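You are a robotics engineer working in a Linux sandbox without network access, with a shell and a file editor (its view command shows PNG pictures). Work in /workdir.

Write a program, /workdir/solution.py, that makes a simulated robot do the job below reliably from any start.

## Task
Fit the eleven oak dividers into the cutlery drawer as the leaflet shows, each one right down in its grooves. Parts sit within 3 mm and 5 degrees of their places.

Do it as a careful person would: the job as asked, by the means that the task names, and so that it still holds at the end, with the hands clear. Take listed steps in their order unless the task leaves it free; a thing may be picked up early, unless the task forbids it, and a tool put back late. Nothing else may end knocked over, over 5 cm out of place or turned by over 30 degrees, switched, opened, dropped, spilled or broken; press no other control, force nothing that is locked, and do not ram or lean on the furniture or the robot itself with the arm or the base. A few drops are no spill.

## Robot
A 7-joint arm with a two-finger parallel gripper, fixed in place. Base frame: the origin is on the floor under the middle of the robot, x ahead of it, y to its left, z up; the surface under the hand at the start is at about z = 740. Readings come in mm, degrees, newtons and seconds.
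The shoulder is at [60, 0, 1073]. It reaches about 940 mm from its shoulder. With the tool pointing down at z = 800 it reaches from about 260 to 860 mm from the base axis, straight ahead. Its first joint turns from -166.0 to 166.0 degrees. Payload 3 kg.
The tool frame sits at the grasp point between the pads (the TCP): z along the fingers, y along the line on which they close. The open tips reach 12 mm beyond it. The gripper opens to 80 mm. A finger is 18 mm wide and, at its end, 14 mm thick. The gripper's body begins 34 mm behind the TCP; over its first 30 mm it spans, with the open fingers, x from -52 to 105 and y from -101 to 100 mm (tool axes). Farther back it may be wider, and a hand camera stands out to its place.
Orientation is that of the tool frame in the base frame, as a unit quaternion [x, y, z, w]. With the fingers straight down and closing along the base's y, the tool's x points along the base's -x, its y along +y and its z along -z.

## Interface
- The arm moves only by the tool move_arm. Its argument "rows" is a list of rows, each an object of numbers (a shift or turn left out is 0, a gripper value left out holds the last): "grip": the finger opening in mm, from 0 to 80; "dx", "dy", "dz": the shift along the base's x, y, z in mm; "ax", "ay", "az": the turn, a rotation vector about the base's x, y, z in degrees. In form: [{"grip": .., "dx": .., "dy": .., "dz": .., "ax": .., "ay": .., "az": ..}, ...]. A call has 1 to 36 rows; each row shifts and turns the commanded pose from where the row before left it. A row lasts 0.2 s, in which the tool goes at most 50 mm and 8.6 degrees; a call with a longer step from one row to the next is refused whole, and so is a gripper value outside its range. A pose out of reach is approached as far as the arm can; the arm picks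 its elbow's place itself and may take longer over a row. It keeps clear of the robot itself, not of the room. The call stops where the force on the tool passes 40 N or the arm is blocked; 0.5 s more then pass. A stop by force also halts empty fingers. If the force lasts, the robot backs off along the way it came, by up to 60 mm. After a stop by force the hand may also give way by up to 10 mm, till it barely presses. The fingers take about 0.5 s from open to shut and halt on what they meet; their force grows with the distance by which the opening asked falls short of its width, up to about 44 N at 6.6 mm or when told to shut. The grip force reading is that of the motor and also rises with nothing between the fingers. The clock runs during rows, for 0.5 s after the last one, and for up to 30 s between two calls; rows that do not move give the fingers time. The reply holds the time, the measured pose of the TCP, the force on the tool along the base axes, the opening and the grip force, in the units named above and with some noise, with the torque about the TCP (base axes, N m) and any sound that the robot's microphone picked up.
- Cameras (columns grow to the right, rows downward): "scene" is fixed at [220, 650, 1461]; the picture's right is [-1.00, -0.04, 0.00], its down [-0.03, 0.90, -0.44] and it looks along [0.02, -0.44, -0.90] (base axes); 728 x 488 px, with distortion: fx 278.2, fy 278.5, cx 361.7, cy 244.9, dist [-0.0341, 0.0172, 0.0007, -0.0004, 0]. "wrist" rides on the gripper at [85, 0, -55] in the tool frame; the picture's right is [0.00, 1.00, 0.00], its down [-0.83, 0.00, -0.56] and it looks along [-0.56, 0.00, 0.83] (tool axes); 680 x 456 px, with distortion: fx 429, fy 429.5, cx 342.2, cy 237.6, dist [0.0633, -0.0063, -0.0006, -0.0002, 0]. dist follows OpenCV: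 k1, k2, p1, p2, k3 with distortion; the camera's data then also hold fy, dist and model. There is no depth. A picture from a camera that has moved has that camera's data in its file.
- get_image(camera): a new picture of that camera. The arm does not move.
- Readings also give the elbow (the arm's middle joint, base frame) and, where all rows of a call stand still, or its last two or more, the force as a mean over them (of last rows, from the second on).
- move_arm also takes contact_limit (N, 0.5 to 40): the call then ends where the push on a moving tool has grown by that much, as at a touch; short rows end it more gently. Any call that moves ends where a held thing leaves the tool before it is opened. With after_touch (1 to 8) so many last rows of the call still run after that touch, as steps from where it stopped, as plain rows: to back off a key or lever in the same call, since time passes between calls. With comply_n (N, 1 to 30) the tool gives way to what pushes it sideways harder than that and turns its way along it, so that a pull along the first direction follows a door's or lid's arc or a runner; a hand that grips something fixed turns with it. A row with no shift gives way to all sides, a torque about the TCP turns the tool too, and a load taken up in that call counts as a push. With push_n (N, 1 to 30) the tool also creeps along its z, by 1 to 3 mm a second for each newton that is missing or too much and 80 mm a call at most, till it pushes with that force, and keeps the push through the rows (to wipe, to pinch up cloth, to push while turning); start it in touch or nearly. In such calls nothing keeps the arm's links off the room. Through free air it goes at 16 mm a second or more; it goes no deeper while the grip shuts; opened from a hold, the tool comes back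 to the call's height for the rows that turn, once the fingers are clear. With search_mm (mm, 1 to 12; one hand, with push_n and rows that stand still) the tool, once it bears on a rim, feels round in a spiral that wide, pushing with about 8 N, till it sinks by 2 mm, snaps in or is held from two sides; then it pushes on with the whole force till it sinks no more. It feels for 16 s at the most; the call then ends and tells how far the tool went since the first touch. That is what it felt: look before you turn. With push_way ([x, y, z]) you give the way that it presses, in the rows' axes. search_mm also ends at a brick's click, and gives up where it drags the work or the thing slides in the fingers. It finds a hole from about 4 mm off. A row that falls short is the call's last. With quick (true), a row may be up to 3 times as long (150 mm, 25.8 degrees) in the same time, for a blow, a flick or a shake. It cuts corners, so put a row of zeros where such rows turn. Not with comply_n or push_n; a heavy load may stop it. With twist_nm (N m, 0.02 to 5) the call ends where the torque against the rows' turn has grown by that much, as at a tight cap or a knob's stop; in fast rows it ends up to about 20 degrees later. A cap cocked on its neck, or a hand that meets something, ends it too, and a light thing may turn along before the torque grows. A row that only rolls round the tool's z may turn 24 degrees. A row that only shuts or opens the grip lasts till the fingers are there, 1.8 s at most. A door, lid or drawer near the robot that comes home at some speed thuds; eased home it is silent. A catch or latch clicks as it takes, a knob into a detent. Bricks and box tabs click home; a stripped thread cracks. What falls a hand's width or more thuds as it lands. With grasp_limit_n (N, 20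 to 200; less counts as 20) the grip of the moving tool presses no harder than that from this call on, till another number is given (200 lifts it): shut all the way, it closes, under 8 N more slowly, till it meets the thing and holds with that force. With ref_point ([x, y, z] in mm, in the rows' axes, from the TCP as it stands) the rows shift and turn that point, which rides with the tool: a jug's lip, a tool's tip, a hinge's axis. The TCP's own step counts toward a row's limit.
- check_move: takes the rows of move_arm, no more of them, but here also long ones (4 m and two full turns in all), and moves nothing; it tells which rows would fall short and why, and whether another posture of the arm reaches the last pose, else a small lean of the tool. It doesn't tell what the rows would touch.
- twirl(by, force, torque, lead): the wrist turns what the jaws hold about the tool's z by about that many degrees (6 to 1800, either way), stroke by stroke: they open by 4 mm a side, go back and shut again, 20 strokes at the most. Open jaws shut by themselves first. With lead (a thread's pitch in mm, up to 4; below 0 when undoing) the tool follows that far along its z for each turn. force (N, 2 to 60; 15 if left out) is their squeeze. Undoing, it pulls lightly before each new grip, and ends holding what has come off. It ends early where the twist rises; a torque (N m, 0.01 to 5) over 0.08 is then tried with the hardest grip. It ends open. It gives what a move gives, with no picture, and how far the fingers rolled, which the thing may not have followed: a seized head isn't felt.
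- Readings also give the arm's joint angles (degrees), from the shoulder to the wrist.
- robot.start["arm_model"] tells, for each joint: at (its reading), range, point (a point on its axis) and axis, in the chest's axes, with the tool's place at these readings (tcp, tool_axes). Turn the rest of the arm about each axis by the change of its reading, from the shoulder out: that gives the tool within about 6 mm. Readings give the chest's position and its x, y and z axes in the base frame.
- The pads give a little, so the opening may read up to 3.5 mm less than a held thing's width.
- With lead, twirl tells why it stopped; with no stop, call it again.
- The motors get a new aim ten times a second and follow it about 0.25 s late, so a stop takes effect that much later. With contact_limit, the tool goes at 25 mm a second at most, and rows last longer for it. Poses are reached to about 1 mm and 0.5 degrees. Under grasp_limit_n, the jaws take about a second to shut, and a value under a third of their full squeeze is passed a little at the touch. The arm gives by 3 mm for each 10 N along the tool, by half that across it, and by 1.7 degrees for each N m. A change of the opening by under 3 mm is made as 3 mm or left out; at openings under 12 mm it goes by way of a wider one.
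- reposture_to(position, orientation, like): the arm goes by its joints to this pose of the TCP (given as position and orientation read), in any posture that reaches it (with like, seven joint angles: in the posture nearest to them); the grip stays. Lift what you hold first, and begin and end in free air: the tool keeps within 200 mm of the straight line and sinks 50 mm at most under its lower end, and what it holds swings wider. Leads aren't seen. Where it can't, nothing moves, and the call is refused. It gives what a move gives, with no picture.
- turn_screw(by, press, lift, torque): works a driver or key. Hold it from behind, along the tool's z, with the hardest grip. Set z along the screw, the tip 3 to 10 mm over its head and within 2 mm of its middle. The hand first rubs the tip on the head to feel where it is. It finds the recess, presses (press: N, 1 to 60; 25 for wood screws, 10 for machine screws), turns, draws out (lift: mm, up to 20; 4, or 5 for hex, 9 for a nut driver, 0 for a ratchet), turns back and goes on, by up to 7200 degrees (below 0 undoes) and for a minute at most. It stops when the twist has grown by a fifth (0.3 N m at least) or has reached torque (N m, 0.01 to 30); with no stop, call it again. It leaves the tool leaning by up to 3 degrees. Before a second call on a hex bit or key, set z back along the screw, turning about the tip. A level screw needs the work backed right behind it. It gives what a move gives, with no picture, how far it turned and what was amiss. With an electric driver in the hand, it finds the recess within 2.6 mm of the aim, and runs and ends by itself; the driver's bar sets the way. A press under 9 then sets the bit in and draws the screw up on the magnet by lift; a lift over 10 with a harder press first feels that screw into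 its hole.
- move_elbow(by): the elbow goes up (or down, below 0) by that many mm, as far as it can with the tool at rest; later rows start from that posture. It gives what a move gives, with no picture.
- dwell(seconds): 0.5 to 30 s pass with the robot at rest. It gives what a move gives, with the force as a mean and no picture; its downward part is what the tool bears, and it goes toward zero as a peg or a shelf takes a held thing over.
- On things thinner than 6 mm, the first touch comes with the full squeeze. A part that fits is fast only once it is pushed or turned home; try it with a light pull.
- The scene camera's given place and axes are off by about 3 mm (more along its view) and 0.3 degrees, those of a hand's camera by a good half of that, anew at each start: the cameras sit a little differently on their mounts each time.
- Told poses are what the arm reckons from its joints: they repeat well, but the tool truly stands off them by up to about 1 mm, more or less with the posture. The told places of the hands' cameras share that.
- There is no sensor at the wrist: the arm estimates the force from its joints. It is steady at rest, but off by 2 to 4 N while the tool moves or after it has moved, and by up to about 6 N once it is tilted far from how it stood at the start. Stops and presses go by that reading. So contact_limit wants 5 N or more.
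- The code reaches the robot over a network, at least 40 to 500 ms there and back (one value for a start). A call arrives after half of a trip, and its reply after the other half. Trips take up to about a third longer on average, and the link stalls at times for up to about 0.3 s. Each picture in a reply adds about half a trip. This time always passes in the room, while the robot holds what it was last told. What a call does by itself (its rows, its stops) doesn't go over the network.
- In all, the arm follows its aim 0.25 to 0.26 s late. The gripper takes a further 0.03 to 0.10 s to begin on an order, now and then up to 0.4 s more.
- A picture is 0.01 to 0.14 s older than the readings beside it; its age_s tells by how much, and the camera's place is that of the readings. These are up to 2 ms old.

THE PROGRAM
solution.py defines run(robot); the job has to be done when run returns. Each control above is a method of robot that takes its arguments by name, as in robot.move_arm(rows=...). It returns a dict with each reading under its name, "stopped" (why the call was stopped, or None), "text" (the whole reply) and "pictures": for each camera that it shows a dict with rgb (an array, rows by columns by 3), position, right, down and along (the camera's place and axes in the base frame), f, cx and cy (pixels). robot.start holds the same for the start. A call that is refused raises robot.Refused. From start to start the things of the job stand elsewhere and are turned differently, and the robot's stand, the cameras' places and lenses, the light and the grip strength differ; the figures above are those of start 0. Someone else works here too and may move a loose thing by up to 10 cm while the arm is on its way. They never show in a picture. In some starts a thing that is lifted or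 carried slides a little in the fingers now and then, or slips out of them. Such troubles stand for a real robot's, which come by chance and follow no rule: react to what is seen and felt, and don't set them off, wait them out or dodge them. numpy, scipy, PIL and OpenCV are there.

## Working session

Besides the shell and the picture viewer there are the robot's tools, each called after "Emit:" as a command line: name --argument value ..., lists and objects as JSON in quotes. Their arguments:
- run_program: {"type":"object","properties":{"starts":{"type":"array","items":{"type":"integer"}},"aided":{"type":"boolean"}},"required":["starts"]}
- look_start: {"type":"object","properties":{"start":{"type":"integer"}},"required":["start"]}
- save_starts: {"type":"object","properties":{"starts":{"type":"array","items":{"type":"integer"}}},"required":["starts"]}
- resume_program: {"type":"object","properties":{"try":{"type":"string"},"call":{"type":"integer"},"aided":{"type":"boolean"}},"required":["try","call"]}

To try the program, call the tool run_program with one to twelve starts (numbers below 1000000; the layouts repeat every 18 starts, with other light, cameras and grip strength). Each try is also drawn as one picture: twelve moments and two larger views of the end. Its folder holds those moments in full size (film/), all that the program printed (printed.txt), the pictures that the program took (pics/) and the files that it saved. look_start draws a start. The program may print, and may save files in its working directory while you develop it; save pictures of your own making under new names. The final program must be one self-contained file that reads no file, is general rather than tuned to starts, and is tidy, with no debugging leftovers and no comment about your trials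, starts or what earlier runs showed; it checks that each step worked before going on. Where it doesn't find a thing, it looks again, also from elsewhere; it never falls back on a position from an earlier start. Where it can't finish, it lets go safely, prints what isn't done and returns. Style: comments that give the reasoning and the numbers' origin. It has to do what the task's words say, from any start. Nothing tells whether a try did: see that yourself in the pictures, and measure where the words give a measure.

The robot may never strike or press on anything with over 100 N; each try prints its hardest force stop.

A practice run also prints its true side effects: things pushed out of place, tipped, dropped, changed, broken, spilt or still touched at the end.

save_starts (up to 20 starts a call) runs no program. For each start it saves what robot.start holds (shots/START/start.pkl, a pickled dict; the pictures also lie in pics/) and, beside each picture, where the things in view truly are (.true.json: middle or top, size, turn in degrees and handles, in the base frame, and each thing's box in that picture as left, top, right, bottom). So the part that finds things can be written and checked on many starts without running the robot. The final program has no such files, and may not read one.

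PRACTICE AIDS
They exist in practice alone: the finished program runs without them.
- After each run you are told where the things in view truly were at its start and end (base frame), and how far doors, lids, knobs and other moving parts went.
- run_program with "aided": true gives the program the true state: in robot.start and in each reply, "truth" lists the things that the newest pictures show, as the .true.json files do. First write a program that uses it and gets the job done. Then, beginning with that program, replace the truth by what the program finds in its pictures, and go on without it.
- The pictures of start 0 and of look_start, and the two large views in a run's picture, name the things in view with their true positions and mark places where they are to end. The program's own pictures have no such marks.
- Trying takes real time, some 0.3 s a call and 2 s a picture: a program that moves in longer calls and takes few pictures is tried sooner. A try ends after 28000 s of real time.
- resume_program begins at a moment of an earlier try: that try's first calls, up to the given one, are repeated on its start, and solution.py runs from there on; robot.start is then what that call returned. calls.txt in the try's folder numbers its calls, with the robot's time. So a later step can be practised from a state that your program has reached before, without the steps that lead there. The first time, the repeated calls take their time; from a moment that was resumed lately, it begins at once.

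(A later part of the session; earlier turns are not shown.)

Emit:
run_program --starts '[178,179,180,181,182,183,184,185,186,187,188,189]'

```text
start 178: the program ran to its end; ended at 824 s after 379 calls; force stops 0; side effects: none; picture: runs/052_start178/film.png
truly, at the start (base frame, mm): drawer carcass middle [469.0, 498.0, 792.0], turned -42.0 degrees; end liner middle [186.0, 782.0, 771.0], turned 53.0 degrees; end liner middle [264.0, 722.0, 771.0], turned 53.0 degrees; grooved divider middle [212.0, 762.0, 771.0], turned 53.0 degrees; three-slot divider middle [160.0, 802.0, 771.0], turned 53.0 degrees; three-slot divider middle [238.0, 742.0, 771.0], turned 53.0 degrees; two-slot divider middle [792.0, 341.0, 771.0], turned 12.0 degrees; two-slot divider middle [806.0, 277.0, 771.0], turned 12.0 degrees; two-slot divider middle [820.0, 212.0, 771.0], turned 12.0 degrees; plain divider middle [799.0, 309.0, 771.0], turned 12.0 degrees; plain divider middle [813.0, 245.0, 771.0], turned 12.0 degrees; plain divider middle [828.0, 180.0, 771.0], turned 12.0 degrees
truly, at the end (base frame, mm): drawer carcass middle [468.0, 499.0, 792.0], turned -42.0 degrees; end liner middle [633.0, 350.0, 777.0], turned 48.0 degrees; end liner middle [331.0, 624.0, 777.0], turned -132.0 degrees; grooved divider middle [508.0, 464.0, 777.0], turned 48.0 degrees; three-slot divider middle [591.0, 389.0, 777.0], turned 48.0 degrees; three-slot divider middle [549.0, 426.0, 777.0], turned 48.0 degrees; two-slot divider middle [570.0, 407.0, 777.0], turned 138.0 degrees; two-slot divider middle [533.0, 366.0, 777.0], turned 138.0 degrees; two-slot divider middle [608.0, 449.0, 777.0], turned 138.0 degrees; plain divider middle [419.0, 544.0, 777.0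], turned 138.0 degrees; plain divider middle [381.0, 502.0, 777.0], turned 138.0 degrees; plain divider middle [457.0, 585.0, 777.0], turned 138.0 degrees

start 179: the program ran to its end; ended at 853 s after 393 calls; force stops 0; side effects: none; picture: runs/052_start179/film.png
truly, at the start (base frame, mm): drawer carcass middle [397.0, 483.0, 792.0], turned -37.0 degrees; end liner middle [78.0, 761.0, 771.0], turned 50.0 degrees; end liner middle [154.0, 697.0, 771.0], turned 50.0 degrees; grooved divider middle [103.0, 739.0, 771.0], turned 50.0 degrees; three-slot divider middle [52.0, 782.0, 771.0], turned 50.0 degrees; three-slot divider middle [128.0, 718.0, 771.0], turned 50.0 degrees; two-slot divider middle [623.0, 235.0, 771.0], turned 10.0 degrees; two-slot divider middle [635.0, 170.0, 771.0], turned 10.0 degrees; two-slot divider middle [646.0, 105.0, 771.0], turned 10.0 degrees; plain divider middle [629.0, 203.0, 771.0], turned 10.0 degrees; plain divider middle [640.0, 138.0, 771.0], turned 10.0 degrees; plain divider middle [652.0, 73.0, 771.0], turned 10.0 degrees
truly, at the end (base frame, mm): drawer carcass middle [396.0, 483.0, 792.0], turned -37.0 degrees; end liner middle [574.0, 350.0, 777.0], turned 53.0 degrees; end liner middle [248.0, 594.0, 777.0], turned -127.0 degrees; grooved divider middle [438.0, 452.0, 777.0], turned 53.0 degrees; three-slot divider middle [529.0, 384.0, 777.0], turned 53.0 degrees; three-slot divider middle [484.0, 418.0, 777.0], turned 53.0 degrees; two-slot divider middle [506.0, 401.0, 777.0], turned 143.0 degrees; two-slot divider middle [472.0, 356.0, 777.0], turned 143.0 degrees; two-slot divider middle [540.0, 446.0, 777.0], turned 143.0 degrees; plain divider middle [342.0, 523.0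, 777.0], turned 143.0 degrees; plain divider middle [309.0, 478.0, 777.0], turned 143.0 degrees; plain divider middle [376.0, 568.0, 777.0], turned 143.0 degrees; slotted stand middle [637.0, 154.0, 749.0], turned -80.0 degrees

start 180: the program ran to its end; ended at 971 s after 450 calls; force stops 0; side effects: none; picture: runs/052_start180/film.png
truly, at the start (base frame, mm): drawer carcass middle [451.0, 436.0, 792.0], turned -43.0 degrees; end liner middle [167.0, 725.0, 771.0], turned 46.0 degrees; end liner middle [238.0, 656.0, 771.0], turned 46.0 degrees; grooved divider middle [190.0, 702.0, 771.0], turned 46.0 degrees; three-slot divider middle [143.0, 748.0, 771.0], turned 46.0 degrees; three-slot divider middle [214.0, 679.0, 771.0], turned 46.0 degrees; two-slot divider middle [611.0, 137.0, 771.0], turned 63.0 degrees; two-slot divider middle [669.0, 107.0, 771.0], turned 63.0 degrees; two-slot divider middle [728.0, 76.0, 771.0], turned 63.0 degrees; plain divider middle [640.0, 122.0, 771.0], turned 63.0 degrees; plain divider middle [698.0, 91.0, 771.0], turned 63.0 degrees; plain divider middle [757.0, 61.0, 771.0], turned 63.0 degrees; slotted stand middle [190.0, 702.0, 749.0], turned -44.0 degrees
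truly, at the end (base frame, mm): drawer carcass middle [451.0, 437.0, 792.0], turned -43.0 degrees; end liner middle [614.0, 287.0, 777.0], turned 47.0 degrees; end liner middle [315.0, 563.0, 777.0], turned -133.0 degrees; grooved divider middle [489.0, 402.0, 777.0], turned 47.0 degrees; three-slot divider middle [572.0, 326.0, 777.0], turned 47.0 degrees; three-slot divider middle [531.0, 364.0, 777.0], turned 47.0 degrees; two-slot divider middle [551.0, 344.0, 777.0], turned 137.0 degrees; two-slot divider middle [513.0, 303.0, 777.0], turned 137.0 degrees; two-slot divider middle [589.0, 386.0, 777.0], turned 137.0 degrees; plain divider middle [402.0, 482.0, 777.0], turned 137.0 degrees; plain divider middle [364.0, 441.0, 777.0], turned 137.0 degrees; plain divider middle [440.0, 524.0, 777.0], turned 137.0 degrees

start 181: the program ran to its end; ended at 854 s after 372 calls; force stops 0; side effects: none; picture: runs/052_start181/film.png
truly, at the start (base frame, mm): drawer carcass middle [519.0, 319.0, 792.0], turned -44.0 degrees; end liner middle [255.0, 663.0, 771.0], turned 41.0 degrees; end liner middle [319.0, 588.0, 771.0], turned 41.0 degrees; grooved divider middle [276.0, 638.0, 771.0], turned 41.0 degrees; three-slot divider middle [233.0, 688.0, 771.0], turned 41.0 degrees; three-slot divider middle [298.0, 613.0, 771.0], turned 41.0 degrees; two-slot divider middle [765.0, 74.0, 771.0], turned 14.0 degrees; two-slot divider middle [781.0, 10.0, 771.0], turned 14.0 degrees; two-slot divider middle [797.0, -54.0, 771.0], turned 14.0 degrees; plain divider middle [773.0, 42.0, 771.0], turned 14.0 degrees; plain divider middle [789.0, -22.0, 771.0], turned 14.0 degrees; plain divider middle [805.0, -86.0, 771.0], turned 14.0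 degrees; slotted stand middle [785.0, -6.0, 749.0], turned -76.0 degrees
truly, at the end (base frame, mm): drawer carcass middle [519.0, 320.0, 792.0], turned -44.0 degrees; end liner middle [680.0, 167.0, 777.0], turned 46.0 degrees; end liner middle [385.0, 448.0, 777.0], turned -134.0 degrees; grooved divider middle [557.0, 284.0, 777.0], turned 46.0 degrees; three-slot divider middle [638.0, 206.0, 777.0], turned 46.0 degrees; three-slot divider middle [598.0, 245.0, 777.0], turned 46.0 degrees; two-slot divider middle [618.0, 225.0, 777.0], turned 136.0 degrees; two-slot divider middle [580.0, 185.0, 777.0], turned 136.0 degrees; two-slot divider middle [657.0, 266.0, 777.0], turned 136.0 degrees; plain divider middle [471.0, 366.0, 777.0], turned 136.0 degrees; plain divider middle [432.0, 325.0, 777.0], turned 136.0 degrees; plain divider middle [510.0, 407.0, 777.0], turned 136.0 degrees

start 182: the program ran to its end; ended at 463 s after 211 calls; force stops 0; side effects: none; picture: runs/052_start182/film.png
truly, at the start (base frame, mm): drawer carcass middle [420.0, 364.0, 792.0], turned -43.0 degrees; end liner middle [180.0, 708.0, 771.0], turned 41.0 degrees; end liner middle [245.0, 634.0, 771.0], turned 41.0 degrees; grooved divider middle [202.0, 683.0, 771.0], turned 41.0 degrees; three-slot divider middle [158.0, 733.0, 771.0], turned 41.0 degrees; three-slot divider middle [223.0, 659.0, 771.0], turned 41.0 degrees; two-slot divider middle [716.0, 216.0, 771.0], turned 45.0 degrees; two-slot divider middle [763.0, 169.0, 771.0], turned 45.0 degrees; two-slot divider middle [809.0, 122.0, 771.0], turned 45.0 degrees; plain divider middle [740.0, 192.0, 771.0], turned 45.0 degrees; plain divider middle [786.0, 145.0, 771.0],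 turned 45.0 degrees; plain divider middle [832.0, 98.0, 771.0], turned 45.0 degrees
truly, at the end (base frame, mm): drawer carcass middle [418.0, 366.0, 792.0], turned -43.0 degrees; end liner middle [580.0, 213.0, 777.0], turned 47.0 degrees; end liner middle [284.0, 492.0, 777.0], turned -133.0 degrees; grooved divider middle [456.0, 330.0, 777.0], turned 47.0 degrees; three-slot divider middle [157.0, 734.0, 771.0], turned 39.0 degrees; three-slot divider middle [217.0, 659.0, 771.0], turned 39.0 degrees; two-slot divider middle [716.0, 216.0, 771.0], turned 45.0 degrees; two-slot divider middle [763.0, 169.0, 771.0], turned 45.0 degrees; two-slot divider middle [809.0, 122.0, 771.0], turned 45.0 degrees; plain divider middle [740.0, 192.0, 771.0], turned 45.0 degrees; plain divider middle [786.0, 145.0, 771.0], turned 45.0 degrees; plain divider middle [832.0, 98.0, 771.0], turned 45.0 degrees; slotted stand middle [774.0, 157.0, 749.0], turned -45.0 degrees
Not done: the stand of crosswise boards was not found. Still to be fitted: three-slot divider, three-slot divider, two-slot divider, two-slot divider, two-slot divider, plain divider, plain divider, plain divider.

start 183: the program ran to its end; ended at 750 s after 404 calls; force stops 0; side effects: none; picture: runs/052_start183/film.png
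truly, at the start (base frame, mm): drawer carcass middle [474.0, 261.0, 792.0], turned -38.0 degrees; end liner middle [218.0, 598.0, 771.0], turned 64.0 degrees; end liner middle [307.0, 555.0, 771.0], turned 64.0 degrees; grooved divider middle [247.0, 583.0, 771.0], turned 64.0 degrees; three-slot divider middle [188.0, 612.0, 771.0], turned 64.0 degrees; three-slot divider middle [277.0, 569.0, 771.0], turned 64.0 degrees; two-slot divider middle [792.0, 143.0, 771.0], turned 30.0 degrees; two-slot divider middle [825.0, 85.0, 771.0], turned 30.0 degrees; two-slot divider middle [858.0, 28.0, 771.0], turned 30.0 degrees; plain divider middle [808.0, 114.0, 771.0], turned 30.0 degrees; plain divider middle [841.0, 57.0, 771.0], turned 30.0 degrees; plain divider middle [875.0, 0.0, 771.0], turned 30.0 degrees; slotted stand middle [247.0, 583.0, 749.0], turned -26.0 degrees
truly, at the end (base frame, mm): drawer carcass middle [473.0, 262.0, 792.0], turned -38.0 degrees; end liner middle [648.0, 125.0, 777.0], turned 52.0 degrees; end liner middle [328.0, 376.0, 777.0], turned -128.0 degrees; grooved divider middle [515.0, 230.0, 777.0], turned 52.0 degrees; three-slot divider middle [603.0, 160.0, 777.0], turned 52.0 degrees; three-slot divider middle [559.0, 195.0, 777.0], turned 52.0 degrees; two-slot divider middle [581.0, 177.0, 777.0], turned 142.0 degrees; two-slot divider middle [547.0, 133.0, 777.0], turned 142.0 degrees; two-slot divider middle [616.0, 221.0, 777.0], turned 142.0 degrees; plain divider middle [421.0, 303.0, 777.0], turned 142.0 degrees; plain divider middle [387.0, 259.0, 777.0], turned 142.0 degrees; plain divider middle [456.0, 347.0, 777.0], turned 142.0 degrees

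start 184: the program ran to its end; ended at 713 s after 368 calls; force stops 0; side effects: none; picture: runs/052_start184/film.png
truly, at the start (base frame, mm): drawer carcass middle [359.0, 360.0, 792.0], turned -46.0 degrees; end liner middle [61.0, 671.0, 771.0], turned 34.0 degrees; end liner middle [117.0, 588.0, 771.0], turned 34.0 degrees; grooved divider middle [80.0, 643.0, 771.0], turned 34.0 degrees; three-slot divider middle [43.0, 698.0, 771.0], turned 34.0 degrees; three-slot divider middle [98.0, 616.0, 771.0], turned 34.0 degrees; two-slot divider middle [587.0, 167.0, 771.0], turned 38.0 degrees; two-slot divider middle [628.0, 115.0, 771.0], turned 38.0 degrees; two-slot divider middle [668.0, 63.0, 771.0], turned 38.0 degrees; plain divider middle [607.0, 141.0, 771.0], turned 38.0 degrees; plain divider middle [648.0, 89.0, 771.0], turned 38.0 degrees; plain divider middle [689.0, 37.0, 771.0], turned 38.0 degrees; leaflet middle [555.0, 610.0, 873.0], turned -38.0 degrees; slotted stand middle [638.0, 102.0, 749.0], turned -52.0 degrees
truly, at the end (base frame, mm): drawer carcass middle [358.0, 362.0, 792.0], turned -46.0 degrees; end liner middle [513.0, 203.0, 777.0], turned 44.0 degrees; end liner middle [228.0, 494.0, 777.0], turned -136.0 degrees; grooved divider middle [394.0, 324.0, 777.0], turned 44.0 degrees; three-slot divider middle [473.0, 244.0, 777.0], turned 44.0 degrees; three-slot divider middle [434.0, 284.0, 777.0], turned 44.0 degrees; two-slot divider middle [454.0, 263.0, 777.0], turned 134.0 degrees; two-slot divider middle [414.0, 224.0, 777.0], turned 134.0 degrees; two-slot divider middle [494.0, 302.0, 777.0], turned 134.0 degrees; plain divider middle [311.0, 409.0, 777.0], turned 134.0 degrees; plain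 divider middle [271.0, 370.0, 777.0], turned 134.0 degrees; plain divider middle [351.0, 448.0, 777.0], turned 134.0 degrees; leaflet middle [555.0, 610.0, 873.0], turned -38.0 degrees; slotted stand middle [80.0, 643.0, 749.0], turned -56.0 degrees

start 185: the program ran to its end; ended at 888 s after 425 calls; force stops 0; side effects: none; picture: runs/052_start185/film.png
truly, at the start (base frame, mm): drawer carcass middle [516.0, 443.0, 792.0], turned -46.0 degrees; end liner middle [189.0, 733.0, 771.0], turned 64.0 degrees; end liner middle [278.0, 690.0, 771.0], turned 64.0 degrees; grooved divider middle [218.0, 719.0, 771.0], turned 64.0 degrees; three-slot divider middle [159.0, 747.0, 771.0], turned 64.0 degrees; three-slot divider middle [248.0, 704.0, 771.0], turned 64.0 degrees; two-slot divider middle [695.0, 210.0, 771.0], turned 50.0 degrees; two-slot divider middle [745.0, 167.0, 771.0], turned 50.0 degrees; two-slot divider middle [795.0, 124.0, 771.0], turned 50.0 degrees; plain divider middle [720.0, 189.0, 771.0], turned 50.0 degrees; plain divider middle [770.0, 146.0, 771.0], turned 50.0 degrees; plain divider middle [821.0, 103.0, 771.0], turned 50.0 degrees; slotted stand middle [218.0, 719.0, 749.0], turned -26.0 degrees
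truly, at the end (base frame, mm): drawer carcass middle [516.0, 443.0, 792.0], turned -46.0 degrees; end liner middle [669.0, 282.0, 777.0], turned 44.0 degrees; end liner middle [389.0, 578.0, 777.0], turned -136.0 degrees; grooved divider middle [552.0, 405.0, 777.0], turned 43.0 degrees; three-slot divider middle [629.0, 324.0, 777.0], turned 44.0 degrees; three-slot divider middle [591.0, 364.0, 777.0], turned 44.0 degrees; two-slot divider middle [610.0, 344.0, 777.0], turned 134.0 degrees; two-slot divider middle [570.0, 305.0, 777.0], turned -47.0 degrees; two-slot divider middle [651.0, 382.0, 777.0], turned 133.0 degrees; plain divider middle [470.0, 492.0, 777.0], turned 134.0 degrees; plain divider middle [430.0, 453.0, 777.0], turned 134.0 degrees; plain divider middle [510.0, 530.0, 777.0], turned 133.0 degrees

start 186: the program ran to its end; ended at 712 s after 381 calls; force stops 0; side effects: none; picture: runs/052_start186/film.png
truly, at the start (base frame, mm): drawer carcass middle [447.0, 289.0, 792.0], turned -45.0 degrees; end liner middle [178.0, 589.0, 771.0], turned 50.0 degrees; end liner middle [253.0, 524.0, 771.0], turned 50.0 degrees; grooved divider middle [203.0, 567.0, 771.0], turned 50.0 degrees; three-slot divider middle [153.0, 610.0, 771.0], turned 50.0 degrees; three-slot divider middle [228.0, 546.0, 771.0], turned 50.0 degrees; two-slot divider middle [707.0, 108.0, 771.0], turned 67.0 degrees; two-slot divider middle [767.0, 82.0, 771.0], turned 67.0 degrees; two-slot divider middle [828.0, 56.0, 771.0], turned 67.0 degrees; plain divider middle [737.0, 95.0, 771.0], turned 67.0 degrees; plain divider middle [798.0, 69.0, 771.0], turned 67.0 degrees; plain divider middle [859.0, 43.0, 771.0], turned 67.0 degrees
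truly, at the end (base frame, mm): drawer carcass middle [446.0, 290.0, 792.0], turned -45.0 degrees; end liner middle [603.0, 133.0, 777.0], turned 45.0 degrees; end liner middle [314.0, 420.0, 777.0], turned -135.0 degrees; grooved divider middle [483.0, 253.0, 777.0], turned 45.0 degrees; three-slot divider middle [562.0, 174.0, 777.0], turned 45.0 degrees; three-slot divider middle [523.0, 213.0, 777.0], turned 45.0 degrees; two-slot divider middle [543.0, 193.0, 777.0], turned 135.0 degrees; two-slot divider middle [503.0, 154.0, 777.0], turned 135.0 degrees; two-slot divider middle [582.0, 233.0, 777.0], turned 135.0 degrees; plain divider middle [398.0, 337.0, 777.0], turned 135.0 degrees; plain divider middle [359.0, 297.0, 777.0], turned 135.0 degrees; plain divider middle [437.0, 376.0, 777.0], turned 135.0 degrees

start 187: the program ran to its end; ended at 1098 s after 531 calls; force stops 0; side effects: none; picture: runs/052_start187/film.png
truly, at the start (base frame, mm): drawer carcass middle [400.0, 419.0, 792.0], turned -38.0 degrees; end liner middle [123.0, 733.0, 771.0], turned 31.0 degrees; end liner middle [174.0, 648.0, 771.0], turned 31.0 degrees; grooved divider middle [140.0, 705.0, 771.0], turned 31.0 degrees; three-slot divider middle [107.0, 762.0, 771.0], turned 31.0 degrees; three-slot divider middle [157.0, 677.0, 771.0], turned 31.0 degrees; two-slot divider middle [601.0, 157.0, 771.0], turned 66.0 degrees; two-slot divider middle [662.0, 131.0, 771.0], turned 66.0 degrees; two-slot divider middle [722.0, 104.0, 771.0], turned 66.0 degrees; plain divider middle [632.0, 144.0, 771.0], turned 66.0 degrees; plain divider middle [692.0, 117.0, 771.0], turned 66.0 degrees; plain divider middle [752.0, 91.0, 771.0], turned 66.0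 degrees; slotted stand middle [677.0, 124.0, 749.0], turned -24.0 degrees
truly, at the end (base frame, mm): drawer carcass middle [399.0, 420.0, 792.0], turned -38.0 degrees; end liner middle [574.0, 283.0, 777.0], turned 52.0 degrees; end liner middle [253.0, 535.0, 777.0], turned -128.0 degrees; grooved divider middle [440.0, 388.0, 777.0], turned 52.0 degrees; three-slot divider middle [529.0, 318.0, 777.0], turned 52.0 degrees; three-slot divider middle [485.0, 353.0, 777.0], turned 52.0 degrees; two-slot divider middle [507.0, 335.0, 777.0], turned 142.0 degrees; two-slot divider middle [472.0, 292.0, 777.0], turned 142.0 degrees; two-slot divider middle [541.0, 379.0, 777.0], turned 142.0 degrees; plain divider middle [347.0, 461.0, 777.0], turned 142.0 degrees; plain divider middle [312.0, 417.0, 777.0], turned 142.0 degrees; plain divider middle [381.0, 505.0, 777.0], turned 142.0 degrees

start 188: the program ran to its end; ended at 877 s after 430 calls; force stops 0; side effects: none; picture: runs/052_start188/film.png
truly, at the start (base frame, mm): drawer carcass middle [392.0, 411.0, 792.0], turned -46.0 degrees; end liner middle [81.0, 702.0, 771.0], turned 59.0 degrees; end liner middle [166.0, 651.0, 771.0], turned 59.0 degrees; grooved divider middle [109.0, 685.0, 771.0], turned 59.0 degrees; three-slot divider middle [53.0, 719.0, 771.0], turned 59.0 degrees; three-slot divider middle [137.0, 668.0, 771.0], turned 59.0 degrees; two-slot divider middle [656.0, 252.0, 771.0], turned 49.0 degrees; two-slot divider middle [705.0, 208.0, 771.0], turned 49.0 degrees; two-slot divider middle [755.0, 165.0, 771.0], turned 49.0 degrees; plain divider middle [681.0, 230.0, 771.0], turned 49.0 degrees; plain divider middle [730.0, 186.0, 771.0],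 turned 49.0 degrees; plain divider middle [780.0, 143.0, 771.0], turned 49.0 degrees; slotted stand middle [718.0, 197.0, 749.0], turned -41.0 degrees
truly, at the end (base frame, mm): drawer carcass middle [391.0, 412.0, 792.0], turned -45.0 degrees; end liner middle [547.0, 254.0, 777.0], turned 45.0 degrees; end liner middle [262.0, 544.0, 777.0], turned -135.0 degrees; grooved divider middle [428.0, 375.0, 777.0], turned 45.0 degrees; three-slot divider middle [507.0, 295.0, 777.0], turned 44.0 degrees; three-slot divider middle [468.0, 334.0, 777.0], turned 44.0 degrees; two-slot divider middle [488.0, 314.0, 777.0], turned 135.0 degrees; two-slot divider middle [448.0, 275.0, 777.0], turned 134.0 degrees; two-slot divider middle [527.0, 354.0, 777.0], turned 134.0 degrees; plain divider middle [345.0, 459.0, 777.0], turned 135.0 degrees; plain divider middle [305.0, 420.0, 777.0], turned 135.0 degrees; plain divider middle [385.0, 499.0, 777.0], turned 135.0 degrees

start 189: the program ran to its end; ended at 841 s after 427 calls; force stops 0; side effects: none; picture: runs/052_start189/film.png
truly, at the start (base frame, mm): drawer carcass middle [448.0, 265.0, 792.0], turned -48.0 degrees; end liner middle [211.0, 607.0, 771.0], turned 33.0 degrees; end liner middle [265.0, 524.0, 771.0], turned 33.0 degrees; grooved divider middle [229.0, 579.0, 771.0], turned 33.0 degrees; three-slot divider middle [192.0, 634.0, 771.0], turned 33.0 degrees; three-slot divider middle [247.0, 552.0, 771.0], turned 33.0 degrees; two-slot divider middle [759.0, 162.0, 771.0], turned 54.0 degrees; two-slot divider middle [813.0, 124.0, 771.0], turned 54.0 degrees; two-slot divider middle [866.0, 85.0, 771.0], turned 54.0 degrees; plain divider middle [786.0, 143.0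, 771.0], turned 54.0 degrees; plain divider middle [840.0, 104.0, 771.0], turned 54.0 degrees; plain divider middle [893.0, 66.0, 771.0], turned 54.0 degrees
truly, at the end (base frame, mm): drawer carcass middle [447.0, 266.0, 792.0], turned -48.0 degrees; end liner middle [595.0, 100.0, 777.0], turned 42.0 degrees; end liner middle [324.0, 404.0, 777.0], turned -138.0 degrees; grooved divider middle [482.0, 227.0, 777.0], turned 42.0 degrees; three-slot divider middle [557.0, 142.0, 777.0], turned 42.0 degrees; three-slot divider middle [519.0, 184.0, 777.0], turned 42.0 degrees; two-slot divider middle [538.0, 163.0, 777.0], turned 132.0 degrees; two-slot divider middle [496.0, 126.0, 777.0], turned -48.0 degrees; two-slot divider middle [580.0, 201.0, 777.0], turned 132.0 degrees; plain divider middle [402.0, 316.0, 777.0], turned 132.0 degrees; plain divider middle [361.0, 278.0, 777.0], turned 132.0 degrees; plain divider middle [444.0, 353.0, 777.0], turned 132.0 degrees
```

```bash
cd /workdir; ls; ls runs/052_start182 runs/052_start182/pics | head -100; cat runs/052_start182/printed.txt; cmp solution.py v/final_d.py && echo same; wc solution.py
```

```text
ba.py
brief.sh
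build.py
cal.py
cal2.py
cov.py
cov2.py
data
dropper.py
dv.py
e1.py
e10.py
e11.py
e12.py
e13.py
e14.py
e15.py
e16.py
e2.py
e3.py
e4.py
e5.py
e6.py
e7.py
e8.py
e9.py
ed.py
ev.sh
explore_head.py
fing.py
fit_fing.py
fol.py
hv.py
lay.py
lg.sh
mkresume.py
mock.py
old
pics
pics.py
probe.py
rp.py
runs
sheet.py
shots
solution.py
src
st.py
start0
t.py
t10.py
t11.py
t12.py
t13.py
t14.py
t2.py
t3.py
t4.py
t5.py
t6.py
t7.py
t8.py
t9.py
th.py
tr.py
tt.py
tt2.py
tv.py
v
wall.py
runs/052_start182:
calls.txt
film
film.png
pics
printed.txt
solution.py

runs/052_start182/pics:
000_scene.json
000_scene.png
000_wrist.json
000_wrist.png
002_wrist.json
002_wrist.png
005_wrist.json
005_wrist.png
007_wrist.json
007_wrist.png
010_wrist.json
010_wrist.png
013_wrist.json
013_wrist.png
015_wrist.json
015_wrist.png
018_wrist.json
018_wrist.png
020_wrist.json
020_wrist.png
023_wrist.json
023_wrist.png
026_wrist.json
026_wrist.png
030_wrist.json
030_wrist.png
039_wrist.json
039_wrist.png
048_wrist.json
048_wrist.png
050_wrist.json
050_wrist.png
062_wrist.json
062_wrist.png
078_wrist.json
078_wrist.png
086_wrist.json
086_wrist.png
088_wrist.json
088_wrist.png
099_wrist.json
099_wrist.png
102_wrist.json
102_wrist.png
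115_wrist.json
115_wrist.png
125_wrist.json
125_wrist.png
127_wrist.json
127_wrist.png
129_wrist.json
129_wrist.png
132_wrist.json
132_wrist.png
134_wrist.json
134_wrist.png
136_wrist.json
136_wrist.png
139_wrist.json
139_wrist.png
141_wrist.json
141_wrist.png
143_wrist.json
143_wrist.png
146_wrist.json
146_wrist.png
157_wrist.json
157_wrist.png
159_wrist.json
159_wrist.png
161_wrist.json
161_wrist.png
163_wrist.json
163_wrist.png
166_wrist.json
166_wrist.png
168_wrist.json
168_wrist.png
170_wrist.json
170_wrist.png
175_wrist.json
175_wrist.png
177_wrist.json
177_wrist.png
180_wrist.json
180_wrist.png
189_wrist.json
189_wrist.png
191_wrist.json
191_wrist.png
200_wrist.json
Not done: the stand of crosswise boards was not found. Still to be fitted: three-slot divider, three-slot divider, two-slot divider, two-slot divider, two-slot divider, plain divider, plain divider, plain divider.
same
 1790 12231 93124 solution.py
```

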